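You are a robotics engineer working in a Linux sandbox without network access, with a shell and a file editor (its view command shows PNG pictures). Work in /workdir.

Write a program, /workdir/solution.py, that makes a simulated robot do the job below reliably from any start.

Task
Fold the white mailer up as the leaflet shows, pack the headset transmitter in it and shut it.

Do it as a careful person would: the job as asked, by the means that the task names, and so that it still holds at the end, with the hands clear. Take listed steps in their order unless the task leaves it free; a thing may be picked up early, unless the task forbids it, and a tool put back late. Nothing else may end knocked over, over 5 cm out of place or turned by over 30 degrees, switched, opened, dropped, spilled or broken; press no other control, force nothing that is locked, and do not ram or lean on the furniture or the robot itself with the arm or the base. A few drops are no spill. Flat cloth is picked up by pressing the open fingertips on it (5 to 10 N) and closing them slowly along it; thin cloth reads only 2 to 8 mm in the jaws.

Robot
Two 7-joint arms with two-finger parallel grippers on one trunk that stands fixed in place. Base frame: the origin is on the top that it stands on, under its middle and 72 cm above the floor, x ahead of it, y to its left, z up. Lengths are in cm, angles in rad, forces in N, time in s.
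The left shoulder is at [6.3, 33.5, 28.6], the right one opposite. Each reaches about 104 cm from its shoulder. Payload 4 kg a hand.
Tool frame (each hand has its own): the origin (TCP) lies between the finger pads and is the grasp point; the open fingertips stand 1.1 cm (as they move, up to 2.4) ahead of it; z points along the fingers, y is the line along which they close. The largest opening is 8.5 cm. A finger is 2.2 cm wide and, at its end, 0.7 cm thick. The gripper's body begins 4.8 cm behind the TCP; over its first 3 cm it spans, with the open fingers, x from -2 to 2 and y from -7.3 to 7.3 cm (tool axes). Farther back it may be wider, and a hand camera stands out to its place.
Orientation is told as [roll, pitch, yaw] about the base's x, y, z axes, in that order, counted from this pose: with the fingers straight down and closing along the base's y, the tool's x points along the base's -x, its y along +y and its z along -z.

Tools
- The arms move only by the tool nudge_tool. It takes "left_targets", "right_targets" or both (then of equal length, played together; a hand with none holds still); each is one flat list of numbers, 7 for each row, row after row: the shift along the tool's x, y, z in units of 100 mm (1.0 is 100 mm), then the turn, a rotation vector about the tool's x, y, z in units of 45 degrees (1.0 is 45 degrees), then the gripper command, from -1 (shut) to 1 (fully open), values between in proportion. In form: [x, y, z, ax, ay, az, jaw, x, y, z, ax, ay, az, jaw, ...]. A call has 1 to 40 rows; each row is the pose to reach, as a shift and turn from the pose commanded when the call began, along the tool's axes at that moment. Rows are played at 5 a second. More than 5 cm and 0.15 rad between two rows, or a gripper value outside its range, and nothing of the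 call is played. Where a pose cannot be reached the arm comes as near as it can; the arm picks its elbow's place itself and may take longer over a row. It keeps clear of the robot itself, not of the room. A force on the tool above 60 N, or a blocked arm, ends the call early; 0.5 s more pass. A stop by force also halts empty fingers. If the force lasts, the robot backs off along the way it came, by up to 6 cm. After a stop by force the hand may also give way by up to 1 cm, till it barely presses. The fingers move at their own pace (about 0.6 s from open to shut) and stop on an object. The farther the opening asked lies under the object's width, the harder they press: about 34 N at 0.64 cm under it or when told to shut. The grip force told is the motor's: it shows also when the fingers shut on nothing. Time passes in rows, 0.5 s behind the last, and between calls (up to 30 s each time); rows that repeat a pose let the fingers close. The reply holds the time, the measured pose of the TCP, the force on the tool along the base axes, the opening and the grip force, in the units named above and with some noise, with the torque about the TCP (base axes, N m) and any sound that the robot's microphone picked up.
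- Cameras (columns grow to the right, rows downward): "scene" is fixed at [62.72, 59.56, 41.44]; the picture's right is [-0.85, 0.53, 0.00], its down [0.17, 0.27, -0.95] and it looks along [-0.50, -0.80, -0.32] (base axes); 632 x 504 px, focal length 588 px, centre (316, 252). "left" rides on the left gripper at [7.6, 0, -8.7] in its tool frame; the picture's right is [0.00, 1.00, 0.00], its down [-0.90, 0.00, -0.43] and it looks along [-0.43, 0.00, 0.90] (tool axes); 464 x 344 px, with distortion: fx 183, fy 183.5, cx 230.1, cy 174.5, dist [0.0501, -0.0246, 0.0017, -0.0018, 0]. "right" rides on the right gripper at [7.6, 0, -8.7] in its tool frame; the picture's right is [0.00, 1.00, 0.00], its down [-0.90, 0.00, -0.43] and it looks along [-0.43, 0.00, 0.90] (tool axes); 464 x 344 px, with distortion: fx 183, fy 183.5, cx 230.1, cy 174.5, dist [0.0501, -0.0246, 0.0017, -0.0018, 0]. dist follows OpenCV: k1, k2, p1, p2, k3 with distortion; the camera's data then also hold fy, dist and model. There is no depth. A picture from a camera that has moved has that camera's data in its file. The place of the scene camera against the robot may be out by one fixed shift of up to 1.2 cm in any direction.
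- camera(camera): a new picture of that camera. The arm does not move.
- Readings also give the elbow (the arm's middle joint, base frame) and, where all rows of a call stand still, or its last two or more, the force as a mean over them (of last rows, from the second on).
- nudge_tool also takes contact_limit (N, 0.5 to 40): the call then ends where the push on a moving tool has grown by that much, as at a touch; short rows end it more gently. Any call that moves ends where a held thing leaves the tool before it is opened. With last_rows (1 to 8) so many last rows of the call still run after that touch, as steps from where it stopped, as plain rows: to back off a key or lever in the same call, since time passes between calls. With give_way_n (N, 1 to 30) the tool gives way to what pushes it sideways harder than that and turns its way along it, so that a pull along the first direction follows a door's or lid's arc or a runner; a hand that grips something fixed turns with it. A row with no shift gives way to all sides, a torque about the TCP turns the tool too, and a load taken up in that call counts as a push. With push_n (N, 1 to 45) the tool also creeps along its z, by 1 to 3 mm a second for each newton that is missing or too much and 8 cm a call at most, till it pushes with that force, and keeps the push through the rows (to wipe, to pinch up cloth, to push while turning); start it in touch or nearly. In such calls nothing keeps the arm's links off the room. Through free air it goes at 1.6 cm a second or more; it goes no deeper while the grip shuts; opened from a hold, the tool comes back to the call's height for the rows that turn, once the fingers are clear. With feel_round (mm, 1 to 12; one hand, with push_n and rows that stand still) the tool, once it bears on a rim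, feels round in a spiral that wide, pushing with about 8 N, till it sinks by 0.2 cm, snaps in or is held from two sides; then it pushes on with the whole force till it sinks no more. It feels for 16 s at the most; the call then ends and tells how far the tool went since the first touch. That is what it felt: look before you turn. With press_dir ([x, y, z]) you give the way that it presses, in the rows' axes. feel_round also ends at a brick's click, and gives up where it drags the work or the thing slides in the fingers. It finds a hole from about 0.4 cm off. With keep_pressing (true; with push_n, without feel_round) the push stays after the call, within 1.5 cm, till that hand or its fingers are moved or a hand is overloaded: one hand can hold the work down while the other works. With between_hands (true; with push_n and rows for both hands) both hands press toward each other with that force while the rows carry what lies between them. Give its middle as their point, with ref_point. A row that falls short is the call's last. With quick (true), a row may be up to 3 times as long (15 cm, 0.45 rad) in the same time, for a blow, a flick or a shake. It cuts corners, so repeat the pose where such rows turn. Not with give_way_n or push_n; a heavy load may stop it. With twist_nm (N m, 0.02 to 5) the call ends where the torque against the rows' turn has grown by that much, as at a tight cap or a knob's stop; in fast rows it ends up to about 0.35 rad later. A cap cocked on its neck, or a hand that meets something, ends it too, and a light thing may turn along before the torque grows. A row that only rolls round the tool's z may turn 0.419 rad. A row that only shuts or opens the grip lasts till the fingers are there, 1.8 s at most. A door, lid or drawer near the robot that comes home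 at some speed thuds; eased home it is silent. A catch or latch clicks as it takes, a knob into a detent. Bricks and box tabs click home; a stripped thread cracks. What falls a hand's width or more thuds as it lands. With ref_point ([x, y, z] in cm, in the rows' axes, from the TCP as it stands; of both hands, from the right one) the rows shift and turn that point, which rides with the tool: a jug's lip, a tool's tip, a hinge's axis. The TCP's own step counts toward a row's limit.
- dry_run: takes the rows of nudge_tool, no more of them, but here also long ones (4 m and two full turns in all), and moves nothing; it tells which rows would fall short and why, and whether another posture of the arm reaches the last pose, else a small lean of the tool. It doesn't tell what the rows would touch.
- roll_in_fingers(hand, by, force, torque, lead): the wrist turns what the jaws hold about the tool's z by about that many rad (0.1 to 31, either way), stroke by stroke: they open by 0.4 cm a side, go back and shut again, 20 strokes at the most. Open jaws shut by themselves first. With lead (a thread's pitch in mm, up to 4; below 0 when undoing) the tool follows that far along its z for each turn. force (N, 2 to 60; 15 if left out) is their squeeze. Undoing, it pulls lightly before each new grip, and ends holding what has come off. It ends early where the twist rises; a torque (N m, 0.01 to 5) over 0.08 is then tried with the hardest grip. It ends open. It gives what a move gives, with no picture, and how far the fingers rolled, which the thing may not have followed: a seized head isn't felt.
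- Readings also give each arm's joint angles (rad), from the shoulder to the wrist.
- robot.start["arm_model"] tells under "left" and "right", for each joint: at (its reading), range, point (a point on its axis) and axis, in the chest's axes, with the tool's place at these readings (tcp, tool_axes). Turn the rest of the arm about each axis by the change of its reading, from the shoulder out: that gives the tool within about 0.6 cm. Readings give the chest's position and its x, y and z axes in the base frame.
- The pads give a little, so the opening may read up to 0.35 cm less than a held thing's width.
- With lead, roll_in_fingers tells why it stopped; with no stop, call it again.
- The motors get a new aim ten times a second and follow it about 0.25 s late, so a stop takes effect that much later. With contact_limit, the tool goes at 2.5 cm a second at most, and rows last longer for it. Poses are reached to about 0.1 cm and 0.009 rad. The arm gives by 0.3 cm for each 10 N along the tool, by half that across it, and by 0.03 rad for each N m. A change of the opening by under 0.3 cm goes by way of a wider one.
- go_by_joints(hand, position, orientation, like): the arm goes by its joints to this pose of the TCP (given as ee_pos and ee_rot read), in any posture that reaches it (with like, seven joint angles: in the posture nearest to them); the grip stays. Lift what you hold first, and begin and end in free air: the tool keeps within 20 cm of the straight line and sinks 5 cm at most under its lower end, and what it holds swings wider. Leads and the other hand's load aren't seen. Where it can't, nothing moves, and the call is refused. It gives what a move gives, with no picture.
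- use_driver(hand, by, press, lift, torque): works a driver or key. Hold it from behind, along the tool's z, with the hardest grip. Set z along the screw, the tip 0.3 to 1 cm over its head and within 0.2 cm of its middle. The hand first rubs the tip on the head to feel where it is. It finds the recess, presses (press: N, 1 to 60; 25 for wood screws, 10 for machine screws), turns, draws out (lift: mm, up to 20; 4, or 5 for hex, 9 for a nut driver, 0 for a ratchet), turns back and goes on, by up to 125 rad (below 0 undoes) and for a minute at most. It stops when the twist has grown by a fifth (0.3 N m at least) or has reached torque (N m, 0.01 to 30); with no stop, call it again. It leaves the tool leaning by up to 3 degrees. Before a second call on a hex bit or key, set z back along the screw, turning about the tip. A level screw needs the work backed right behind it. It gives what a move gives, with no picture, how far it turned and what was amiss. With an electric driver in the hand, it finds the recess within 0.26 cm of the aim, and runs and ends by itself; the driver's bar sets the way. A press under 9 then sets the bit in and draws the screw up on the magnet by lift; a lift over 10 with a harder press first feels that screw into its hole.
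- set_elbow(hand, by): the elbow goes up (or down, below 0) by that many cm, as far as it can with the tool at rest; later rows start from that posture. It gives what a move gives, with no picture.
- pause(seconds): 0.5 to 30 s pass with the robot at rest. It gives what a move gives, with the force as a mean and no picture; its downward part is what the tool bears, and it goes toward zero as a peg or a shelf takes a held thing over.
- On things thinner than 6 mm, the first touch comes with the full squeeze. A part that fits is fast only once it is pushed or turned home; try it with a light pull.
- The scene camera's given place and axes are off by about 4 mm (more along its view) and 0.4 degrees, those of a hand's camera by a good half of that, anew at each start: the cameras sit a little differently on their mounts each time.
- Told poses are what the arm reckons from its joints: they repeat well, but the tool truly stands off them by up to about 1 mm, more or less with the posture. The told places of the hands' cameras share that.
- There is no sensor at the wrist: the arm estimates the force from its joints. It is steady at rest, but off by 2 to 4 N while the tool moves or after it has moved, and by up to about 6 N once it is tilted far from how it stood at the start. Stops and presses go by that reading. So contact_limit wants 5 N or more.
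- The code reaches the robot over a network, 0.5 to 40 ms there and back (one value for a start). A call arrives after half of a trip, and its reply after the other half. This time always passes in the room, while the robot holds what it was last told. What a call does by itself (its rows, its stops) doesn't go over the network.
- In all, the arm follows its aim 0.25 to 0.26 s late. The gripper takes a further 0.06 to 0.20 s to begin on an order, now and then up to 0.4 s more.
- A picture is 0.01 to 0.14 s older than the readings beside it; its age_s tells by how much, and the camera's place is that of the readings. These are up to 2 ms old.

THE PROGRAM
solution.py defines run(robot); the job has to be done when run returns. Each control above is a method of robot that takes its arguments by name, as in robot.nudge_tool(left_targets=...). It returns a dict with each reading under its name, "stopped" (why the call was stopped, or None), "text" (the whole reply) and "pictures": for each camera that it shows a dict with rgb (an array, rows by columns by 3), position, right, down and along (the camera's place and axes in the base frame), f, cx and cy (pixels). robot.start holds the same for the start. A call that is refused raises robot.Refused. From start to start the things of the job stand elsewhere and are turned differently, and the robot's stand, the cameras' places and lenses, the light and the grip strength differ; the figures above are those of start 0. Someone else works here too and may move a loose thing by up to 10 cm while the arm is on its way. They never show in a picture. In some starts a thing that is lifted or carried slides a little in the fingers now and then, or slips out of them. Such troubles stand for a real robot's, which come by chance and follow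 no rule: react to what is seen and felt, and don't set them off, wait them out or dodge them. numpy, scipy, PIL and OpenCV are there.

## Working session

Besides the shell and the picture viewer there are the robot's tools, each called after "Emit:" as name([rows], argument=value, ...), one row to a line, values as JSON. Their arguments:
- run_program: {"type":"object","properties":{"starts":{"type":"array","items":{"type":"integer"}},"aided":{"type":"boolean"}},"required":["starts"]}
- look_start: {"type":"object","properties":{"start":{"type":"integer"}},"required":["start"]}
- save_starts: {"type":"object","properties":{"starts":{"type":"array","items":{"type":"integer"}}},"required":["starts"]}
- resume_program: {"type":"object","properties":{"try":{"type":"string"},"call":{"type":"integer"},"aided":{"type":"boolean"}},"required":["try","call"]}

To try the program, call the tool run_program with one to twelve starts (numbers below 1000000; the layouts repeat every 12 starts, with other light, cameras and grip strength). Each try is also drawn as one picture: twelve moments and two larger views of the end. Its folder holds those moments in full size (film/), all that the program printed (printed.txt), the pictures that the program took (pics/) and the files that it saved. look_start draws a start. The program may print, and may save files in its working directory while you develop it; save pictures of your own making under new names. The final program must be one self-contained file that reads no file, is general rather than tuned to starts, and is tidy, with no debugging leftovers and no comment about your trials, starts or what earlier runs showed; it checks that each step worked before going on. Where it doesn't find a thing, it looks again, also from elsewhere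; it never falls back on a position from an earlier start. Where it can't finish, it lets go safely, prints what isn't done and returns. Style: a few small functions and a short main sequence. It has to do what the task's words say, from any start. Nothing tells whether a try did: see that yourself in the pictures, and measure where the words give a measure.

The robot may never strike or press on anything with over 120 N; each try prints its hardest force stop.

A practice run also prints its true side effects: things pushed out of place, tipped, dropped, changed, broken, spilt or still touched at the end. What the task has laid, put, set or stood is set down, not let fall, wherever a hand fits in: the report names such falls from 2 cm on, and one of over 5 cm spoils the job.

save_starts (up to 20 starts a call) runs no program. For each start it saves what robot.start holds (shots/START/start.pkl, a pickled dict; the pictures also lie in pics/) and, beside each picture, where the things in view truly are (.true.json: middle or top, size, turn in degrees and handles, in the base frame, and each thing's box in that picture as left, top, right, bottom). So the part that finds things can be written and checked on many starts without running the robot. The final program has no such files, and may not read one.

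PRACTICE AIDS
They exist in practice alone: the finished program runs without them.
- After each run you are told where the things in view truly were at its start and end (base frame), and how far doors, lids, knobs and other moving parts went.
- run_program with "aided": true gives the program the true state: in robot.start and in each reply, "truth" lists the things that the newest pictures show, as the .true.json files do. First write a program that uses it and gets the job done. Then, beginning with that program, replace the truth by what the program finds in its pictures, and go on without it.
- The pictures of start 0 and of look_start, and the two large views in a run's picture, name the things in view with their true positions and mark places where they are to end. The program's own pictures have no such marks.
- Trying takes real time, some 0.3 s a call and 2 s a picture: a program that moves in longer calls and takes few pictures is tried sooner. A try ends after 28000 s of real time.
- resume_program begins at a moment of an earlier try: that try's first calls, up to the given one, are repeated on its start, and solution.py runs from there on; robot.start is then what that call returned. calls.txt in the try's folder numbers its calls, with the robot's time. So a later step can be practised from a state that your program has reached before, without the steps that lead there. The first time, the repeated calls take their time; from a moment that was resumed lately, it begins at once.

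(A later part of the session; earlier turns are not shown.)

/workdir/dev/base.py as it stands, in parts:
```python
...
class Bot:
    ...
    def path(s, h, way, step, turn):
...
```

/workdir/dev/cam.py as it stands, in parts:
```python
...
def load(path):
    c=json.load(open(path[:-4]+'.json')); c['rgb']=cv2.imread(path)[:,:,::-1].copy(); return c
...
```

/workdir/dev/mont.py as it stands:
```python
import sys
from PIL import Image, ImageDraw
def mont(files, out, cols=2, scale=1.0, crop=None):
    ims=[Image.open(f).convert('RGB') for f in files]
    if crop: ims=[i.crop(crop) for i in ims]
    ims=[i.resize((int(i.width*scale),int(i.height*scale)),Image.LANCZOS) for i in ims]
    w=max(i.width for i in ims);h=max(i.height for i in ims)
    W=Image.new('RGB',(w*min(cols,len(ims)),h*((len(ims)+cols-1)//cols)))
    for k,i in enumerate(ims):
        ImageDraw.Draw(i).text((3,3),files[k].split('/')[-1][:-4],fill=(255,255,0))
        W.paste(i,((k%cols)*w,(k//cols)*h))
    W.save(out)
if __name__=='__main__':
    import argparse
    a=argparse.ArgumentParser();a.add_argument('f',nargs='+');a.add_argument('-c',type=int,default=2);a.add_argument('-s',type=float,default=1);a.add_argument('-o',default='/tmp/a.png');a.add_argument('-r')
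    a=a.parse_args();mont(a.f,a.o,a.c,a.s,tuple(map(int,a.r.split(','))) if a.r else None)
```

```bash
cd /workdir; cat dev/p1.py; cat dev/x1.py; cat dev/p2.py; cat dev/x2.py
```

```text
CARD = .3


def locate(a, cam='right'):
    a.picture(cam)
    return true_frame(a)


def drag(a, goal):
    """Slide the flat blank to the goal under the pressed fingertips; it follows them about half way."""
    for k in range(9):
        box = locate(a)
        miss = np.array([goal.x - box.x, goal.y - box.y, 0])
        spin = goal.yaw - box.yaw
        log('drag', k, miss, spin)
        if np.linalg.norm(miss) < .5 and abs(spin) < 2.5:
            return box
        way = miss * min(1, 7.5 / np.linalg.norm(miss))
        spin = np.clip(spin, -15, 15)
        start = box(3, 0, 0) - way / 2
        start[0] = max(start[0], 15.5)
        if np.linalg.norm(miss) < 7.5:
            start = box(0, 0, 0) - way / 2
        R = turn('z', -spin / 2) @ box.tool(0)
        mid = box(0, 0, 0)
        end = mid + 2 * way + turn('z', 2 * spin) @ (start - mid)
        a.move('right', resting(start + [0, 0, 2], R, 8.5))
        a.move('right', resting(start + [0, 0, -.05], R, 8.5), step=1., still=1)
        a.move('right', resting(end + [0, 0, -.05], turn('z', 2 * spin) @ R, 8.5), step=1.5, rate=.07)
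        a.move('right', resting(end + [0, 0, 2], turn('z', 2 * spin) @ R, 8.5), resting(mid + way + [1, 0, 12], box.tool(0), 8.5))
    raise Trouble('the blank would not slide')


def press(a, h, spot, R, gap=8.5, depth=.9):
    a.move(h, resting(spot + [0, 0, 8], R, gap), resting(spot + [0, 0, 1], R, gap))
    a.move(h, resting(spot - [0, 0, depth], R, gap), step=.5)


def behind(angle, r):
    """Point of a flap's outer face, r from its hinge, as (outward, up)."""
    return r * polar(angle) + .15 * polar(angle - 90) + [0, .15]


def crease_back(a, box):
    """Hold the back wall down and swing the base up, which leaves the back wall standing half open."""
    R = box.tool(180, -38)
    a.swing('right', resting(box(-9, 0, 12), R, 8.5), [1.4, .73, -.3, 1.73, .8, 1., .9])
    press(a, 'right', box(-9.2, 0, CARD), R)
    tru(a, 'holder', 'right', 'right', True)
    R = box.tool(0, 40)
    def at(angle):
        u, z = 10.5 * polar(angle) + behind(angle * 1.28, 3.9)
        return tip_pose(box(u - 5.25, 5, z), R, x=-1.1)
    a.swing('left', tip_pose(box(13, 7, 10), R), [.4, .8, 0, 1.5, 0, 1.3, -.25])
    a.move('left', tip_pose(box(12, 5, 2), R, x=-1.1), tip_pose(box(11, 5, -2), R, x=-1.1), tip_pose(box(9, 5, -2), R, x=-1.1))
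    tru(a, 'under', 'scene', 'left', True)
    for t in (0, 20, 40, 60, 80, 95, 105):
        a.move('left', at(t - 10 if t else -4), at(t), step=1.2)
        tru(a, 'base %d' % t, 'scene' if t in (40, 105) else None, 'left')
    a.call('pause', seconds=4)
    a.move('left', *map(at, (90, 75, 60, 45, 32)), step=2.)
    a.shift('left', (8, 4, 0))
    tru(a, 'released', 'scene', 'left')
    a.move('right', resting(box(-9, 0, 3), box.tool(180, -38), 8.5), resting(box(-8, -1, 9), box.tool(180, -20), 8.5))
    tru(a, 'let go', 'scene', 'right')


def front_wall(a, box):
    press(a, 'right', box(-2.5, -2, CARD), box.tool(180, -5))
    tru(a, 'holder', 'scene', 'right', True)
    box = locate(a)
    def at(angle):
        u, z = behind(angle, 3.9)
        return tip_pose(box(5.25 + u, 5.5, z), box.tool(0, 40 - max(angle, 0) / 14), x=-1.1)
    R = box.tool(0, 40)
    a.move('left', tip_pose(box(13, 5.5, 3), R, x=-1.1), tip_pose(box(11, 5.5, -2), R, x=-1.1), at(-32))
    tru(a, 'under', 'scene', 'left', True)
    for angles in ((-15, 0), (20, 40), (60, 80), (100, 120), (130, 138), (146,), (156,), (165,)):
        a.move('left', *map(at, angles), step=1.)
        tru(a, 'front %d' % angles[-1], None, 'left')
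    a.picture('scene')
    a.call('pause', seconds=8)
    tru(a, 'held', None, 'left')
    a.move('left', at(135), at(110), at(85), at(60), tip_pose(box(11, 8, 9), R), step=1.5)
    tru(a, 'released', 'scene', 'left')
    a.shift('right', (0, 0, 3))
    a.shift('right', (0, 0, 18), gap=0.)


def back_wall(a, box):
    press(a, 'left', box(-1, 16.4, CARD), box.tool(0, 15, 20), 0., 1.1)
    tru(a, 'holder', 'scene', 'left', True)
    box = locate(a)
    def at(angle, r, lean):
        u, z = behind(angle, r)
        return tip_pose(box(-5.25 - u, 4.5, z), box.tool(180, -lean), x=-1.1)
    a.move('right', at(65, 24, 10), at(45, 23.5, 15), at(42, 18, 20))
    tru(a, 'behind', 'scene', 'right', True)
    for way in ((52, 18, 22), (64, 18, 26), (74, 13, 34), (84, 9, 40), (88, 3.9, 40), (110, 3.9, 35), (130, 3.9, 30), (138, 3.9, 28), (146, 3.9, 26), (156, 3.9, 25), (165, 3.9, 24)):
        a.move('right', at(*way), step=1.2)
        tru(a, 'back %s' % (way,), 'scene' if way[1] == 9 else None, 'right')
    a.picture('scene')
    a.call('pause', seconds=8)
    tru(a, 'held', None, 'right')
    a.move('right', at(135, 3.9, 28), at(110, 3.9, 35), at(80, 3.9, 40), at(72, 9, 40), at(68, 15, 30), at(70, 24, 15), step=1.5)
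    tru(a, 'released', 'scene', 'right', True)

def run(robot):
    a = Arms(robot)
    a.swing('left', (np.array([42, 30, 25.]), Frame(0, 0, 0).tool(0), 0.), [.17,.14,.03,1.87,0,1.14,-.14])
    a.swing('right', (np.array([24, 0, 20.]), Frame(0, 0, 0).tool(0), 8.5), [1.46,.21,.05,2.04,.44,.89,-1.69])
    box = drag(a, Frame(29.2, 10.5, 0))
    mark(a, 'dragged')
    crease_back(a, box)
    mark(a, 'creased')
    front_wall(a, box)
    mark(a, 'front')
    box = locate(a)
    back_wall(a, box)
    mark(a, 'back')


HAND_OF = {1: 'left', -1: 'right'}


def fold_ear(a, box, side, end):
    """Sweep a fingertip round the ear's crease, far past square, so that it springs back to about square."""
    h = HAND_OF[side]
    def lean(angle):
        if end > 0:
            return box.tool(0, np.interp(angle, (60, 120), (5, -3)), 10 * side)
        return box.tool(0, np.interp(angle, (60, 130), (35, 22)), side * np.interp(angle, (60, 130), (28, 10)))
    def at(angle):
        out, inward = np.interp(angle, (50, 100), (4.2, 3.3)) * polar(angle) + 1.15 * polar(angle - 90)
        z = 1.1 if end > 0 else np.interp(angle, (60, 130), (1.7, 1.2))
        return tip_pose(box(end * (5.35 - inward), side * (8 + out), z), lean(angle))
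    def place(u, v, z):
        return tip_pose(box(u, side * v, z), lean(0))
    if end > 0:
        a.move(h, place(9.5, 12, 10), place(9.5, 12, 2))
    else:
        a.move(h, place(-3, 18, 9), place(-9, 17, 2), place(-9.3, 12.4, 1.7))
    tru(a, 'at ear', 'scene', h, True)
    for angles in ((0, 20), (40, 60), (80, 100), (120, 135), (150,), (162,)):
        a.move(h, *map(at, angles), step=1.2)
        tru(a, 'ear %d' % angles[-1], None, h)
    a.call('pause', seconds=4)
    a.move(h, at(140), at(110), at(80), at(50), step=1.5)
    tru(a, 'released', 'scene', h)
    a.move(h, place(end * 2, 13.5, 3), place(0, 13.5, 9))


def right_wall(a, box, side, end):
    """Wipe the folded ear down and inward, which stands its wall up square."""
    h, R = HAND_OF[side], box.tool(0, 25 if end < 0 else 5)
    def at(u, z):
        return tip_pose(box(end * u, side * 7.85, z), R)
    a.move(h, at(3.3, 8), at(3.5, 5.8))
    a.move(h, at(3.4, 4.85), at(2.4, 4.55), step=.4, still=1)
    tru(a, 'wiped', 'scene', h)
    a.move(h, at(2.4, 8))
    tru(a, 'off', None, h)


def roll_pose(box, side, u, v, z, lean, gap=5.2):
    return tip_pose(box(u, side * v, z), box.tool(0, lean), gap, x=1.1, y=side * gap / 2)


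def raise_side(a, box, side):
    """Lift the side flap by its overhanging edge."""
    h = HAND_OF[side]
    at = lambda *w: roll_pose(box, side, *w)
    def under(angle):
        v, z = behind(angle, 4.)
        return at(5.4, 9.5 + v, z - 2.9, 45)
    a.move(h, at(9.5, 13.4, 5, 45), at(8, 13.4, -3.6, 45), under(-10))
    tru(a, 'under', 'scene', h, True)
    for angles in ((0, 15), (30, 45), (60, 80)):
        a.move(h, *map(under, angles), step=1.)
        tru(a, 'side %d' % angles[-1], None, h)


def roll_side(a, box, side):
    """Roll the flap over the ears and pinch it till its tabs are home."""
    h = HAND_OF[side]
    at = lambda *w: roll_pose(box, side, *w)
    for way in ((5, 10.9, 6, 42), (3.5, 10.4, 9.4, 30), (3.2, 8.9, 9.5, 25), (3, 7.45, 9, 20), (2.5, 5.5, 7.6, 15), (2.2, 4.5, 5.5, 10, 4.4),
                (2.2, 4.45, 3.9, 8, 4.1), (2.2, 5., 2.4, 6, 3.5), (2.2, 5.7, 1.75, 6, 2.8), (2.2, 6.4, 1.8, 6, 2.1), (2.2, 7.1, 1.95, 6, 1.35), (2.2, 7.95, 2.1, 6, 0), (2.2, 7.95, 2.4, 6, 0), (2.2, 7.95, 1.9, 6, 0), (2.2, 7.95, 1.5, 6, 0)):
        a.move(h, at(*way), step=.8, still=1)
        tru(a, 'roll %s gap %s' % (way, a.gap(h)), 'scene' if way[1] in (5.7, 7.95) else None, h)
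    a.shift(h, (0, 0, 0), gap=3., still=3)
    tru(a, 'opened', 'scene', h)
    a.move(h, at(2.2, 7.95 - 1.5, 1.9, 6, 3.))
    a.move(h, at(2.2, 7.95, 1.9, 6, 0), still=2)
    tru(a, 'holding gap %s' % a.gap(h), 'scene', h)

def run(robot):
    a, _ = arms_from(robot, '/workdir/runs/021_start0/mark_raised-1.pkl')
    box = locate(a, 'scene')
    log(box.x, box.y, box.yaw)
    roll_side(a, box, -1)
    mark(a, 'rolled')
    if a.gap('right') > 1.3:
        return
    a.shift('left', (0, 2, 3))
    a.shift('left', (0, 10, 10))
    a.move('left', tip_pose(box(-3, 18, 14), box.tool(0, 35, 28)))
    tru(a, 'left hand', 'left', 'left', True)
    box = locate(a, 'scene')
    fold_ear(a, box, 1, -1)
    fold_ear(a, box, 1, 1)
    mark(a, 'ears2')
    raise_side(a, box, 1)
    roll_side(a, box, 1)
    mark(a, 'rolled2')
```

```bash
cd /workdir; cat dev/p3.py; cat dev/x3.py; cat dev/kin.py; cat dev/cam.py
```

```text
SHOULDER = np.array([6.3, -33.5, 28.6])
RIM = 5.38


def seat_tabs(a, box, side):
    h, R = HAND_OF[side], box.tool(0, 6)
    a.shift(h, (0, 0, 0), gap=2.6, still=2)
    a.shift(h, (0, 0, 5.5))
    a.move(h, resting(box(1, side * 7.75, 6.6), R), still=2)
    tru(a, 'over', None, h)
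    for z in (5.4, 5.1, 4.8, 4.5):
        a.move(h, resting(box(1, side * 7.75, z), R), step=.4, still=1)
        tru(a, 'seat %s' % z, None, h)
    a.move(h, resting(box(1, side * 7.75, 7), R))
    tru(a, 'seated', 'scene', h)


def grip_wall(a, box, side, u=1., lean=6):
    h, R = HAND_OF[side], box.tool(0, lean)
    a.move(h, tip_pose(box(u, side * 7.95, 7.5), R, 4.), still=1)
    a.move(h, tip_pose(box(u, side * 7.95, 2.8), R, 4.))
    a.move(h, tip_pose(box(u, side * 7.95, 2.8), R, 0.), still=4)
    tru(a, 'wall gap %s' % a.gap(h), None, h, True)


def let_go(a, h, gap=3.5, by=6.):
    p, R, g = a.aim[h]
    p = p + R[:, 2] * (reach_of_tips(g) - reach_of_tips(gap))
    a.move(h, (p, R, gap), still=2)
    a.move(h, (p - by * R[:, 2], R, gap))


def fold_wing(a, box, side):
    h, other = HAND_OF[side], HAND_OF[-side]
    R = box.tool(90 * side, 0, -20 * side)
    def lid(z, gap):
        return tip_pose(box(-5.25, -side * (1.5 + .36 * (z - 14.3)), z), R, gap)
    a.move(other, tip_pose(box(4, -side * 9, 22), box.tool(45 * side, 0, -15 * side), 4.), lid(22, 4.))
    a.move(other, lid(14.3, 4.))
    a.move(other, lid(14.3, 0.), still=4)
    a.shift(other, (0, 0, -.3))
    tru(a, 'lid gap %s' % a.gap(other), 'scene', other, True)
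    R = box.tool(0, 30, 20 * side)
    def place(u, v, z=11.5):
        return tip_pose(box(u, side * v, z), R)
    def at(angle):
        out, inward = np.interp(angle, (50, 100), (3.4, 3.)) * polar(angle) + 1.15 * polar(angle - 90)
        return place(inward - 5.25, 7.1 + out)
    a.move(h, place(0, 15, 13), place(-8.5, 14.5), place(-8.5, 10.5))
    tru(a, 'at wing', 'scene', h, True)
    for angles in ((0, 20), (40, 60), (80, 100), (120, 135), (150,), (160,)):
        a.move(h, *map(at, angles), step=1.2)
        tru(a, 'wing %d' % angles[-1], None, h)
    a.picture('scene'); a.picture(other)
    a.call('pause', seconds=4)
    a.move(h, at(140), at(110), at(80), at(55), step=1.5)
    a.move(h, place(0, 14, 13))
    tru(a, 'released', other, h)
    let_go(a, other, 3.5, 8.)
    a.move(other, tip_pose(box(4, -side * 9, 22), box.tool(45 * side, 0, -15 * side), 4.), tip_pose(box(4, -side * 13, 15), box.tool(0, 15, -10 * side), 4.))
    tru(a, 'free', 'scene', other)


def hold_rim(a, box):
    grip_wall(a, box, 1, 2., 15)
    let_go(a, 'left', 3., 5.)
    R = box.tool(0, 25, 30)
    a.move('left', tip_pose(box(2, 8.6, 7.5), R, x=1.1), still=1)
    a.move('left', tip_pose(box(2, 8.5, RIM - .9), R, x=1.1), step=.5, still=1)
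    tru(a, 'rim', 'scene', 'left', True)


def lid_point(lid, tuck, r):
    """Point of the tuck's middle plane, r from its crease, as (u, z)."""
    return np.array([-5.25, 5.2]) + 10 * polar(90 - lid) + r * polar(90 - lid - tuck)


def crease_tuck(a, box):
    def at(lid, tuck, r=1.6, gap=0.):
        u, z = lid_point(lid, tuck, r)
        return tip_pose(box(u, -1.5 - .18 * (r - 1.6), z), box.tool(90, lid + tuck, -10), gap)
    a.move('right', tip_pose(box(4, -9, 22), box.tool(45, 0, -10), 4.), at(0, 0, 6.5, 4.), at(0, 0, gap=4.))
    a.move('right', at(0, 0), still=4)
    tru(a, 'tuck gap %s' % a.gap('right'), 'scene', 'right', True)
    for k in (1, 2, 3, 4):
        a.move('right', at(-12.5 * (k - .5), 27.5 * (k - .5)), at(-12.5 * k, 27.5 * k), step=1.5)
        tru(a, 'bend', None, 'right')
    a.picture('scene')
    a.call('pause', seconds=3)
    a.move('right', at(-40, 90), at(-28, 63), step=1.5)
    let_go(a, 'right', 3.5, 6.)
    tru(a, 'creased', 'scene', 'right', True)


def posture(pose):
    """Joint angles near those of the right arm when it reaches this pose with its elbow up."""
    p, R, _ = pose
    x, y, _ = p - 31 * R[:, 2] - SHOULDER
    azimuth = np.arctan2(y, x)
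    return [azimuth, .4, 0, 2, 0, .9, (np.arctan2(R[1, 0], R[0, 0]) - azimuth + np.pi) % (2 * np.pi) - np.pi]


def grasps(x, y, yaw):
    for camera, lean in ((180, 15), (0, 15), (0, 25), (0, 35), (0, 45), (0, 52)):
        for way in (yaw, yaw + 180):
            thing = Frame(x, y, way)
            pose = tip_pose(thing(1, 0, 1.3), thing.tool(camera, lean), 8.)
            if np.linalg.norm(pose[0] - 31 * pose[1][:, 2] - SHOULDER) > 26 and abs(posture(pose)[6]) < 2.5:
                yield thing, camera, lean


def find_transmitter(a):
    a.picture('scene')
    t = things(a)['headset transmitter']
    return t['centre'][0], t['centre'][1], t['yaw']


def pack(a, box):
    for _ in range(3):
        thing, camera, lean = next(grasps(*find_transmitter(a)))
        log('grasp', thing.x, thing.y, thing.yaw, camera, lean)
        def at(frame, z, gap):
            return tip_pose(frame(1, 0, 1.3 + z), frame.tool(camera, lean), gap)
        a.swing('right', at(thing, 9, 8.), posture(at(thing, 9, 8.)))
        a.picture('right')
        a.move('right', at(thing, 0, 8.))
        a.move('right', at(thing, 0, 4.8)[:2] + (3.5,), still=4)
        tru(a, 'gripped %s' % a.gap('right'), 'scene', 'right', True)
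        a.shift('right', (0, 0, 10), carrying=True)
        goal = Frame(*box(.8, 0, 0)[:2], box.yaw - 90) if camera else Frame(24, -14, -20)
        floor = CARD if camera else 0.
        over = at(Frame(*box(3, 0, 0)[:2], goal.yaw), 12, 4.8) if camera else at(goal, 10, 4.8)
        a.swing('right', over[:2] + (3.5,), posture(over))
        tru(a, 'over', 'scene', 'right', True)
        if camera:
            a.move('right', at(goal, 6.5, 4.8)[:2] + (3.5,), carrying=True)
            tru(a, 'entry', 'scene', 'right')
        a.move('right', at(goal, floor + 1, 4.8)[:2] + (3.5,), step=1.5, carrying=True)
        a.move('right', at(goal, floor - .05, 4.8)[:2] + (3.5,), step=.5, still=1, carrying=True)
        tru(a, 'down', 'scene', 'right')
        a.move('right', at(goal, floor - .05, 5.4 if camera else 8.), still=3)
        a.shift('right', (0, 0, 6))
        a.shift('right', (3, 0, 7))
        tru(a, 'left it', 'right', 'right')
        if camera:
            return


def shut(a, box):
    R = box.tool(90, 17, -15)
    def front(u, z):
        return tip_pose(box(u, -3, z), R, 5.3, x=-1.1, y=2.65)
    def rear(u, z):
        return tip_pose(box(u, -3, z), R, 8., x=-1.1, y=-4.)
    def on_tuck(lid, tuck):
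        return front(*lid_point(lid, tuck, 3.3) + .15 * polar(180 - lid - tuck))
    a.move('right', front(0, 22), front(-10.5, 22), front(-10.5, 17.2))
    tru(a, 'behind', 'scene', 'right', True)
    for way in ((-15, 62), (0, 62), (15, 62), (30, 64), (40, 70), (48, 86), (52, 100), (56, 109), (62, 109), (68, 106)):
        a.move('right', on_tuck(*way), step=1.2, still=1)
        tru(a, 'shut %s' % (way,), 'scene' if way[0] in (0, 40, 56, 68) else None, 'right')
    for way in ((-.6, 7.1), (-.4, 6.2), (-.3, 5.4), (-.3, 4.8)):
        a.move('right', rear(*way), step=.6, still=1)
        tru(a, 'press %s' % (way,), None, 'right')
    a.picture('scene')
    a.call('pause', seconds=8)
    a.move('right', rear(-.3, 6.5), step=.5)
    a.move('right', rear(-.3, 16))
    tru(a, 'off', 'scene', 'right')
    a.shift('left', (0, 0, 3))
    a.shift('left', (4, 8, 8))
    a.call('pause', seconds=10)
    tru(a, 'end', 'scene', 'left')
    a.picture('right')

def run(robot):
    a, _ = arms_from(robot, '/workdir/runs/022_start0/mark_rolled2.pkl')
    box = locate(a, 'scene')
    log(box.x, box.y, box.yaw)
    seat_tabs(a, box, 1)
    grip_wall(a, box, 1)
    seat_tabs(a, box, -1)
    grip_wall(a, box, -1)
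    let_go(a, 'left')
    a.shift('left', (3, 5, 6))
    box = Frame(32 - 5.6, 5, 0)
    a.move('right', tip_pose(box(1, -7.95, 2.9), box.tool(0, 6)), tip_pose(box(1, -7.95, 2.8), box.tool(0, 6)), step=1.5, carrying=True)
    let_go(a, 'right')
    a.shift('right', (3, -4, 6))
    tru(a, 'moved', 'scene')
    mark(a, 'moved')
    fold_wing(a, box, 1)
    fold_wing(a, box, -1)
    mark(a, 'wings')
    hold_rim(a, box)
    crease_tuck(a, box)
    mark(a, 'tuck')
    a.shift('right', (8, -12, 0))
    pack(a, box)
    mark(a, 'packed')
    shut(a, box)
    mark(a, 'shut')
import numpy as np, pickle
from scipy.spatial.transform import Rotation as Rot
ST=pickle.load(open('/workdir/shots/0/start.pkl','rb'))
def rotm(a,t):
    K=np.array([[0,-a[2],a[1]],[a[2],0,-a[0]],[-a[1],a[0],0]]); return np.eye(3)+np.sin(t)*K+(1-np.cos(t))*K@K
class Arm:
    def __init__(s,h,st=ST):
        m=st['arm_model'][h]; c=np.array(st['chest position'])
        s.q0=np.array(m['at']); s.rng=np.array(m['range']); s.pt=np.array(m['point'])+c
        s.ax=np.array(m['axis']); s.ax/=np.linalg.norm(s.ax,axis=1)[:,None]
        s.tcp=np.array(m['tcp'])+c; s.R=Rot.from_matrix(np.array(m['tool_axes']).T).as_matrix()
    def fk(s,q):
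        R=np.eye(3); t=np.zeros(3); P=[];A=[]
        for i in range(7):
            p=R@s.pt[i]+t; a=R@s.ax[i]; P.append(p);A.append(a)
            Q=rotm(a,q[i]-s.q0[i]); R=Q@R; t=Q@(t-p)+p
        return R@s.tcp+t,R@s.R,np.array(P),np.array(A)
    def ik(s,p,R,q,it=100,margin=0.03):
        q=np.array(q,float); lo=s.rng[:,0]+margin; hi=s.rng[:,1]-margin
        for _ in range(it):
            pp,RR,P,A=s.fk(q)
            e=np.r_[(p-pp)/30,Rot.from_matrix(R@RR.T).as_rotvec()]
            if np.linalg.norm(e)<1e-3: return q,True
            J=np.r_[np.cross(A,pp-P).T/30,A.T]
            free=np.ones(7,bool)
            for _ in range(3):
                Jf=J*free; d=Jf.T@np.linalg.solve(Jf@Jf.T+1e-3*np.eye(6),e)
                bad=((q<=lo)&(d<0))|((q>=hi)&(d>0))
                if not bad.any(): break
                free&=~bad
            d*=min(1,0.3/max(1e-9,np.abs(d).max()))
            q=np.clip(q+d,lo,hi)
        return q,False
if __name__=='__main__':
    import sys; sys.path.insert(0,'/workdir/dev')
    from base import *
    A=Arm('right')
    print(A.fk([0.87,0.12,0.19,2.21,-0.44,1.21,-0.62])[:2])
    A.rng[6]=[-99,99]
    q0=[1.49,0.39,0.43,1.81,0.06,1.36,-2.65]
    for tip in ([22,-5,2],[30,-5,2],[12,-5,2],[24,-20,2],[24,10,2]):
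        print('tip',tip)
        for az in range(0,360,45):
            # az: direction in which the wrist leans
            q,ok=A.ik(np.array(tip)+[0,0,2.4],R0,q0); mx=0
            for t in range(5,95,5):
                R=rz(az)@ry(t)@rz(-az)@R0
                q2,ok=A.ik(tipat(tip,R),R,q)
                if not ok: break
                q=q2;mx=t
            print('  lean az',az,'max',mx,q)
import numpy as np, cv2, json
def load(path):
    c=json.load(open(path[:-4]+'.json')); c['rgb']=cv2.imread(path)[:,:,::-1].copy(); return c
def project(c,P):
    d=np.asarray(P,float)-np.array(c['position'])
    z=d@np.array(c['along']); x=d@np.array(c['right'])/z; y=d@np.array(c['down'])/z
    if c.get('dist') is not None:
        k1,k2,p1,p2,k3=c['dist']; r=x*x+y*y; r=np.minimum(r,4); g=1+k1*r+k2*r*r+k3*r**3
        x,y=x*g+2*p1*x*y+p2*(r+2*x*x), y*g+p1*(r+2*y*y)+2*p2*x*y
    return np.stack([c['cx']+c['f']*x, c['cy']+c.get('fy',c['f'])*y],-1)
def ortho(c,o,eu,ev,ur,vr,res):
    u=np.arange(ur[0],ur[1],res); v=np.arange(vr[0],vr[1],res)
    P=np.array(o)+u[None,:,None]*np.array(eu)+v[:,None,None]*np.array(ev)
    m=project(c,P).astype(np.float32)
    return cv2.remap(c['rgb'],m[...,0],m[...,1],cv2.INTER_CUBIC)
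```

```bash
cd /workdir; ls runs/023_start0 runs/023_start0/pics | head -120; cat runs/023_start0/log.txt | cut -c1-200; cat shots/0/pics/000_scene.true.json | head -c 5000
```

```text
runs/023_start0:
calls.txt
film
film.png
log.txt
mark_moved.pkl
mark_packed.pkl
mark_shut.pkl
mark_tuck.pkl
mark_wings.pkl
pics
printed.txt
solution.py

runs/023_start0/pics:
252_scene.json
252_scene.png
253_scene.json
253_scene.png
262_scene.json
262_scene.png
274_scene.json
274_scene.png
285_scene.json
285_scene.png
290_scene.json
290_scene.png
292_scene.json
292_scene.png
299_scene.json
299_scene.png
300_right.json
300_right.png
304_right.json
304_right.png
308_scene.json
308_scene.png
313_scene.json
313_scene.png
315_scene.json
315_scene.png
322_scene.json
322_scene.png
323_left.json
323_left.png
327_left.json
327_left.png
331_scene.json
331_scene.png
339_scene.json
339_scene.png
342_scene.json
342_scene.png
347_scene.json
347_scene.png
352_scene.json
352_scene.png
354_scene.json
354_scene.png
357_right.json
357_right.png
360_scene.json
360_scene.png
363_scene.json
363_scene.png
366_scene.json
366_scene.png
370_right.json
370_right.png
371_scene.json
371_scene.png
373_right.json
373_right.png
376_scene.json
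376_scene.png
379_scene.json
379_scene.png
382_scene.json
382_scene.png
386_right.json
386_right.png
387_scene.json
387_scene.png
389_right.json
389_right.png
392_scene.json
392_scene.png
395_scene.json
395_scene.png
398_scene.json
398_scene.png
402_right.json
402_right.png
404_scene.json
404_scene.png
407_scene.json
407_scene.png
411_scene.json
411_scene.png
415_scene.json
415_scene.png
418_scene.json
418_scene.png
423_scene.json
423_scene.png
427_scene.json
427_scene.png
431_scene.json
431_scene.png
432_right.json
432_right.png
29.23970975253799 10.623870390740894 3.3252227718378915
[218] over l lag[-0.01 -0.03  0.01] F[ 0. -1.  1.] | FW=90 LBE=90 LFE=90 LIW=110 LOW=90 LWT=70 M=[29.2,10.7,0.2]/93.0/0 RBE=90 RFE=90 RIW=101 RLW=-1 ROW=90 RWT=78 T=[23.2,-35.9,1.2]/133.0
   ! heard: click, click
[219] seat 5.4 l lag[-0.04  0.    0.06] F[-0. -1.  1.] | RBE=89 RFE=89 RIW=98 RWT=81
[220] seat 5.1 l lag[-0.04 -0.01  0.33] F[-2. -0.  8.] | RBE=90 RFE=90
[221] seat 4.8 l lag[-0.05 -0.07  0.56] F[-4. -1. 14.] | RIW=94 RWT=86
[222] seat 4.5 l lag[-0.03 -0.09  0.76] F[-5. -1. 21.] | RIW=86 RWT=94
[224] seated l lag[-0.02 -0.04  0.09] F[ 0. -1. -1.] | M=[29.2,10.6,0.2]/93.0/0 RBE=89 RFE=89 ROW=89 RWT=93
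[227] wall gap 0.96 l lag[-0.05  0.03 -0.01] F[-0.  2. -0.] q[ 0.27  0.52 -0.28  2.29  0.21  0.45 -0.76] gap 0.96 | M=[29.3,10.6,0.2]/93.0/0 RBE=90 RFE=90 RIW=87 ROW=90
[230] over r lag[-0.02  0.    0.01] F[-1. -1.  1.] | LIW=109 M=[29.3,10.5,0.2]/93.0/0 RIW=88
[231] seat 5.4 r lag[0.04 0.09 0.11] F[1. 0. 4.] | LIW=108
[232] seat 5.1 r lag[0.04 0.13 0.37] F[-0.  0.  9.] | 
[233] seat 4.8 r lag[0.02 0.15 0.58] F[-2. -1. 13.] | 
[234] seat 4.5 r lag[0.02 0.17 0.85] F[-3. -2. 18.] | 
[236] seated r lag[0.   0.04 0.01] F[-0. -1. -0.] | 
[239] wall gap 0.92 r lag[ 0.01 -0.07 -0.03] F[ 2. -3.  0.] q[ 0.83  0.7  -0.1   1.8  -0.02  0.72 -0.85] gap 0.92 | LIW=111 LWT=69 M=[29.3,10.6,0.2]/93.0/0
[247] moved  | LBE=89 LFE=89 LIW=65 LOW=52 LWT=55 M=[26.7,5.6,0.2]/89.0/0 RFE=89 ROW=89 RWT=92
=== mark moved call 247 t 318.3
[252] lid gap 0.28 r lag[0.08 0.   0.22] F[-1. -2.  2.] q[ 0.64  0.25 -0.45  2.21 -0.15  0.4   0.64] gap 0.28 | BW=90 M=[26.6,5.8,0.2]/90.0/0 RBE=89
[254] at wing l lag[-0.04 -0.04  0.03] F[-0.  1.  2.] q[-0.19  0.45 -0.52  2.33 -0.38  0.83 -0.11] gap 0.0 | 
[255] wing 20 l lag[-0.14  0.02  0.08] F[-5.  1.  1.] | M=[26.9,5.6,0.2]/88.0/0 RLW=31
[256] wing 60 l lag[-0.07 -0.01 -0.01] F[-3.  2.  0.] | M=[26.9,5.6,0.2]/89.0/0 RLW=73 TF=1
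[257] wing 100 l lag[ 0.02  0.05 -0.03] F[-0.  2. -0.] | M=[26.8,5.6,0.2]/89.0/1 RLW=111
[258] wing 135 l lag[ 0.02 -0.01 -0.02] F[ 0.  2. -1.] | M=[26.8,5.7,0.3]/89.0/1 RLW=146 lid=1
[259] wing 150 l lag[ 0.05 -0.01 -0.03] F[ 2.  2. -0.] | M=[26.8,5.7,0.3]/90.0/1 RLW=157
[260] wing 160 l lag[-0.02 -0.01 -0.03] F[ 1.  2. -0.] | RLW=165
[266] released l lag[-0.05 -0.    0.05] F[-0.  0. -0.] | M=[26.7,5.8,0.3]/90.0/1 RLW=96
[270] free r lag[0.02 0.05 0.03] F[-0.  0.  1.] | M=[26.6,5.8,0.2]/90.0/0 TF=0 lid=0
[275] lid gap 0.28 l lag[ 0.02 -0.08  0.29] F[-1.  2.  9.] q[-0.    0.11 -0.83  2.41 -0.38  0.42  1.09] gap 0.28 | M=[26.5,5.7,0.2]/90.0/0
[277] at wing r lag[-0.02  0.05 -0.01] F[-0. -2. -1.] q[ 0.3   0.46 -0.29  2.23 -0.63  0.82 -0.15] gap 0.0 | 
[278] wing 20 r lag[ 0.03 -0.07  0.04] F[-3. -2. -1.] | LLW=26 M=[26.5,5.8,0.2]/90.0/0 lid=1
[279] wing 60 r lag[-0.03  0.01  0.04] F[-3. -4. -1.] | LLW=54 lid=0
[280] wing 100 r lag[0.03 0.   0.04] F[-0. -1. -1.] | LLW=85
[281] wing 135 r lag[ 0.03 -0.06  0.06] F[ 1. -4. -1.] | LLW=119
[282] wing 150 r lag[ 0.08 -0.06  0.05] F[ 0. -3. -2.] | LLW=138
[283] wing 160 r lag[ 0.03 -0.03  0.05] F[ 0. -3. -2.] | LLW=151 lid=1
[289] released r lag[ 0.04 -0.02  0.01] F[-2. -0. -2.] | LLW=87 M=[26.5,5.7,0.2]/90.0/0 lid=0
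[293] free l lag[-0.06 -0.01 -0.03] F[-0.  0.  0.] | 
=== mark wings call 293 t 375.5
[296] wall gap 0.96 l lag[-0.08 -0.01 -0.01] F[-0.  0. -0.] q[ 0.27  0.64 -0.41  2.1   0.14  0.66 -0.75] gap 0.96 | M=[26.5,4.9,0.2]/90.0/0 RIW=89 ROW=90
[301] rim l lag[-0.06 -0.   -0.04] F[-1.  0. -0.] q[-0.42  0.82 -0.71  2.21 -0.18  0.56 -0.14] gap 0.0 | LOW=51 M=[26.4,4.5,0.2]/89.0/0 ROW=89 RWT=90
[304] tuck gap 0.28 r lag[ 0.03  0.01 -0.03] F[-2. -2. -1.] q[ 0.68  0.29 -0.53  2.    0.12  0.74  0.31] gap 0.28 | M=[26.5,4.5,0.2]/90.0/0 ROW=90 lid=1
[305] bend r lag[0.06 0.08 0.2 ] F[ 0. -1.  4.] | LWT=54 M=[23.8,4.6,0.2]/89.0/0 TF=10 lid=5
[306] bend r lag[0.12 0.08 0.87] F[-0. -5. 23.] | M=[23.6,4.6,0.3]/90.0/1 TF=33 lid=4
[307] bend r lag[-0.56  0.09  1.45] F[-8. -2. 34.] | M=[23.6,4.7,0.3]/90.0/1 TF=66 lid=-10
[308] bend r lag[-0.23 -0.01  0.31] F[-4. -2.  8.] | M=[26.6,4.5,0.4]/90.0/3 TF=108 lid=-43
[314] creased r lag[ 0.01 -0.05  0.05] F[-2. -1. -1.] q[ 0.27  0.59 -0.69  1.71 -0.25  1.2   0.72] gap 3.48 | M=[26.9,4.5,0.2]/90.0/0 RIW=90 ROW=89 TF=61 lid=-22
=== mark tuck call 314 t 402.2
grasp 23.2 -35.9 313.0 0 25
   ! stop stopped (right hand): the arm was blocked (forearm on something outside); the commanded pose is now the measured one
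   ! stop stopped in row 2 (right hand): the arm was blocked (forearm on something outside); the commanded pose is now the measured one
   ! stop stopped in row 2 (right hand): the arm was blocked; the commanded pose is now the measured one
[322] gripped 3.48 r lag[0. 0. 0.] F[-1. -1. -2.] q[-0.54  0.45 -0.2   2.26 -0.12  0.82 -0.24] gap 3.48 | BW=88 M=[26.9,4.5,0.2]/89.0/0
[325] over r lag[-0.03  0.02 -0.03] F[-2. -0. -0.] q[ 0.2   0.43 -0.27  2.11 -0.25  0.93 -0.64] gap 3.48 | 
[328] down r lag[-0.03  0.01 -0.03] F[ 0. -1. -0.] | 
[332] left it r lag[ 0.01 -0.02  0.02] F[-2. -0. -1.] | 
grasp 23.2 -35.9 313.0 0 25
   ! stop stopped (right hand): the arm was blocked (forearm on something outside); the commanded pose is now the measured one
   ! stop stopped in row 2 (right hand): the arm was blocked; the commanded pose is now the measured one
   ! stop stopped in row 3 (right hand): the arm was blocked (upper arm on something outside); the commanded pose is now the measured one
[338] gripped 3.48 r lag[0. 0. 0.] F[-1.  0. -1.] q[-0.52  0.46 -0.16  2.29 -0.14  0.78 -0.26] gap 3.48 | 
[341] over r lag[ 0.03  0.06 -0.06] F[-2. -2. -0.] q[ 0.19  0.44 -0.29  2.11 -0.24  0.93 -0.65] gap 3.48 | 
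[344] down r lag[-0.05 -0.02  0.01] F[-0. -0.  0.] | 
[348] left it r lag[ 0.03 -0.06  0.04] F[-2. -0. -0.] | 
grasp 23.2 -35.9 313.0 0 25
   ! stop stopped (right hand): the arm was blocked (forearm on something outside); the commanded pose is now the measured one
   ! stop stopped in row 2 (right hand): the arm was blocked; the commanded pose is now the measured one
   ! stop stopped in row 2 (right hand): the arm was blocked; the commanded pose is now the measured one
[354] gripped 3.52 r lag[0. 0. 0.] F[-1. -0. -2.] q[-0.58  0.44 -0.24  2.27 -0.1   0.83 -0.34] gap 3.52 | 
[357] over r lag[-0.03  0.03  0.01] F[-1. -2.  0.] q[ 0.2   0.44 -0.27  2.11 -0.25  0.93 -0.63] gap 3.52 | 
[360] down r lag[ 0.01  0.04 -0.  ] F[ 0.  0. -0.] | 
[364] left it r lag[0.03 0.03 0.05] F[-0. -1.  0.] | 
=== mark packed call 364 t 454.2
[366] behind r lag[ 0.02  0.01 -0.05] F[-2. -1. -0.] q[ 0.34  0.33 -0.84  2.07 -0.2   0.74  0.53] gap 5.36 | 
[367] shut (-15, 62) r lag[ 0.01  0.01 -0.03] F[-2. -2. -1.] | M=[27.6,4.5,0.2]/90.0/0 TF=65 lid=-13
[369] shut (0, 62) r lag[ 0.02 -0.01  0.02] F[-2. -1.  0.] | M=[29.5,4.5,0.2]/93.0/0 TF=72 lid=-10
[370] shut (15, 62) r lag[ 0.1  -0.01  0.03] F[-1. -1.  1.] | BW=90 M=[30.3,4.5,0.2]/95.0/0 TF=90 lid=-4
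[371] shut (30, 64) r lag[ 0.12 -0.01  0.11] F[-1.  1.  4.] | LIW=66 LWT=55 M=[30.1,4.2,0.2]/94.0/0 TF=106 lid=14
[373] shut (40, 70) r lag[ 0.02 -0.02  0.11] F[-0.  0.  3.] | LIW=68 LWT=54 M=[30.0,4.2,0.2]/94.0/0 TF=120 lid=19
[374] shut (48, 86) r lag[-0.    0.02  0.03] F[-2. -2.  0.] | BW=91 LIW=66 M=[30.0,4.2,0.3]/93.0/4 TF=70 lid=8
[375] shut (52, 100) r lag[0.17 0.03 0.29] F[ 0. -2.  7.] | LWT=55 M=[30.2,4.2,0.2]/93.0/0 TF=75 lid=13
[377] shut (56, 109) r lag[0.3  0.05 0.94] F[ 3. -4. 21.] | LIW=68 LWT=54 M=[30.1,4.2,0.6]/93.0/5 TF=74 lid=20
[378] shut (62, 109) r lag[0.49 0.1  1.56] F[ 4. -6. 34.] | LBE=90 LFE=90 LIW=81 LLW=88 LWT=42 TF=72 lid=24
[380] shut (68, 106) r lag[0.58 0.14 1.97] F[ 5. -7. 43.] | LBE=91 LFE=91 LIW=85 LLW=89 LWT=38 M=[30.1,4.2,0.5]/93.0/3 TF=74 lid=26
[381] press (-0.6, 7.1) r lag[ 0.07 -0.05  1.23] F[-3. -9. 28.] | LBE=92 LFE=92 LIW=108 LLW=91 LOW=58 M=[29.0,4.2,0.2]/92.0/0 RLW=95 TF=113 lid=32
[382] press (-0.4, 6.2) r lag[ 0.06 -0.06  1.93] F[ -5. -10.  44.] | LBE=94 LFE=94 LIW=110 LLW=93 LOW=59 M=[29.0,4.2,0.1]/92.0/0 TF=114
   ! stop stopped in row 3 (right hand): the force on the tool passed its limit at 64 N (the readings are from after the stop); the commanded pose is now the me
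[383] press (-0.3, 5.4) r lag[0. 0. 0.] F[-3. -1.  9.] | FW=91 LIW=98 LLW=94 LWT=24 M=[29.0,4.3,0.2]/93.0/0 TF=96 lid=30
   ! stop stopped in row 7 (right hand): the force on the tool passed its limit at 70 N (the readings are from after the stop); the commanded pose is now the me
[384] press (-0.3, 4.8) r lag[0. 0. 0.] F[ 1. -2.  9.] | LBE=95 LFE=96 LIW=92 LLW=95 LWT=30 M=[29.5,4.3,0.2]/94.0/0 TF=103
[389] off r lag[-0.27 -0.06 -0.35] F[-1. -1. -3.] | LFE=94 LIW=78 LLW=88 LWT=42 M=[29.2,4.2,0.2]/95.0/0 TF=65 lid=11
[393] end l lag[-0.13 -0.   -0.04] F[-1.  0. -1.] | LOW=56
=== mark shut call 394 t 502.6
{"time_s": 0.0, "things": [{"name": "white mailer", "centre": [21.2, -1.5, 0.2], "size": [16.6, 10.5, 0.3], "yaw": 98.0, "tilt": 0, "foot_top_z": [0.0, 0.3], "box": [262, 330, 396, 403]}, {"name": "headset transmitter", "centre": [23.2, -35.9, 1.2], "size": [8.5, 4.8, 2.4], "yaw": 133.0, "tilt": 0, "foot_top_z": [0.0, 2.4], "box": [191, 269, 242, 292]}, {"name": "white mailer inside", "top": [20.9, -1.5, 0.3], "size": [12.2, 7.8], "yaw": 98.0}, {"name": "white mailer left front ear", "centre": [30.3, -10.6, 0.2], "handles": [[30.1, -12.4, 0.2]], "moves": "turns", "axis": [-0.99, -0.14, 0.0], "pivot": [30.2, -8.3, 0.2], "now": -0.0, "shut_open": [90.0, 0.0], "box": [226, 341, 261, 363]}, {"name": "white mailer front wall", "centre": [28.9, -0.4, 0.2], "moves": "turns", "axis": [0.14, -0.99, 0.0], "pivot": [26.4, -0.7, 0.2], "now": 0.0, "shut_open": [90.0, 0.0], "box": [233, 352, 337, 417]}, {"name": "white mailer left inner wall", "centre": [23.6, -17.9, 0.2], "handles": [[23.8, -19.6, 0.2]], "moves": "turns", "axis": [-0.99, -0.14, 0.0], "pivot": [23.2, -15.4, 0.2], "now": 0.0, "shut_open": [90.0, 0.0], "box": [226, 309, 293, 337]}, {"name": "white mailer right front ear",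 "centre": [27.4, 9.8, 0.2], "handles": [[26.8, 11.5, 0.2]], "moves": "turns", "axis": [0.99, 0.14, 0.0], "pivot": [27.9, 7.5, 0.2], "now": -0.0, "shut_open": [90.0, 0.0], "box": [307, 401, 360, 430]}, {"name": "white mailer left wall top", "centre": [23.2, -15.1, 0.2], "moves": "turns", "axis": [-0.99, -0.14, 0.0], "pivot": [23.1, -14.8, 0.2], "now": 0.0, "shut_open": [90.0, 0.0], "box": [241, 319, 295, 338]}]}
```

View /workdir/start0/pics/000_scene.png

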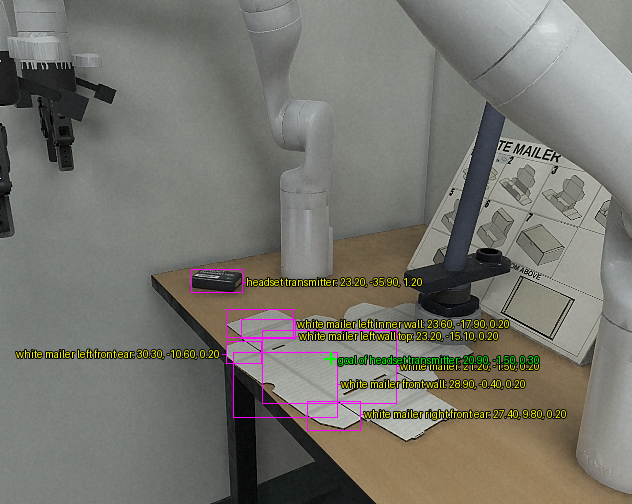

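```bash
cd /workdir; cat > /tmp/w.py <<'E'
import sys; sys.path.insert(0,'dev')
from cam import *
c=load('shots/0/pics/000_scene.png')
def back(c,px,z):
    d=np.array(c['along'])+np.array(c['right'])*(px[0]-c['cx'])/c['f']+np.array(c['down'])*(px[1]-c['cy'])/c['f']
    p=np.array(c['position']); return p+d*(z-p[2])/d[2]
for px in ((152,277),(280,252),(425,225)): print(back(c,px,0))
for px in ((178,502),(230,485),(290,466),(318,457)): print(back(c,px,-72))
E
python3 /tmp/w.py; python3 dev/mont.py shots/0/pics/000_scene.png -c 1 -s 3 -r 100,380,400,504; cat runs/023_start0/printed.txt | head -30; python3 - <<'E'
import pickle
s=pickle.load(open('/workdir/shots/0/start.pkl','rb'))
print(s.keys()); print(s['arm_model']['right'])
E
```

```text
[ 33.3909807  -47.31072751   0.        ]
[  5.1989873 -47.3240987   0.       ]
[-35.76976946 -46.44327267   0.        ]
[ 26.84891682 -67.08228727 -72.        ]
[ 12.4645248  -65.72393503 -72.        ]
[ -5.46648348 -63.7863556  -72.        ]
[-14.44000084 -62.87112324 -72.        ]
dict_keys(['stopped', 'text', 'time', 'left_ee_pos', 'left_ee_rot', 'left_contact_force', 'left_wrist_torque', 'left_finger_gap', 'left_gripper_force', 'left_joint angles', 'left_elbow', 'right_ee_pos', 'right_ee_rot', 'right_contact_force', 'right_wrist_torque', 'right_finger_gap', 'right_gripper_force', 'right_joint angles', 'right_elbow', 'chest position', 'chest axes', 'pictures', 'arm_model'])
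{'at': [0.50876, 0.4407, 1.06029, 1.7099, -0.40771, 1.2343, -2.49198], 'range': [[-3.05433, 3.05433], [-2.19911, 2.19911], [-3.05433, 3.05433], [0.03491, 2.53073], [-3.05433, 3.05433], [-2.04204, 2.04204], [-3.05433, 3.05433]], 'point': [[6.0, -33.0, -12.83], [6.26, -33.47, 0.0], [14.41, -29.66, 19.03], [22.54, -24.77, 37.82], [38.49, -36.14, 30.67], [46.46, -42.17, 27.16], [46.47, -42.11, 10.41]], 'axis': [[0.0, 0.0, 1.0], [-0.4871, 0.8734, 0.0], [-0.3726, -0.2078, -0.9044], [0.4513, 0.8111, -0.3722], [-0.7514, 0.5703, 0.3317], [0.6051, 0.7961, 0.002], [0.0001, -0.0025, 1.0]], 'slides': [False, False, False, False, False, False, False], 'tcp': [46.46, -42.07, -3.79], 'tool_axes': [[-1.0, 0.0003, 0.0001], [0.0003, 1.0, 0.0025], [-0.0001, 0.0025, -1.0]]}
```

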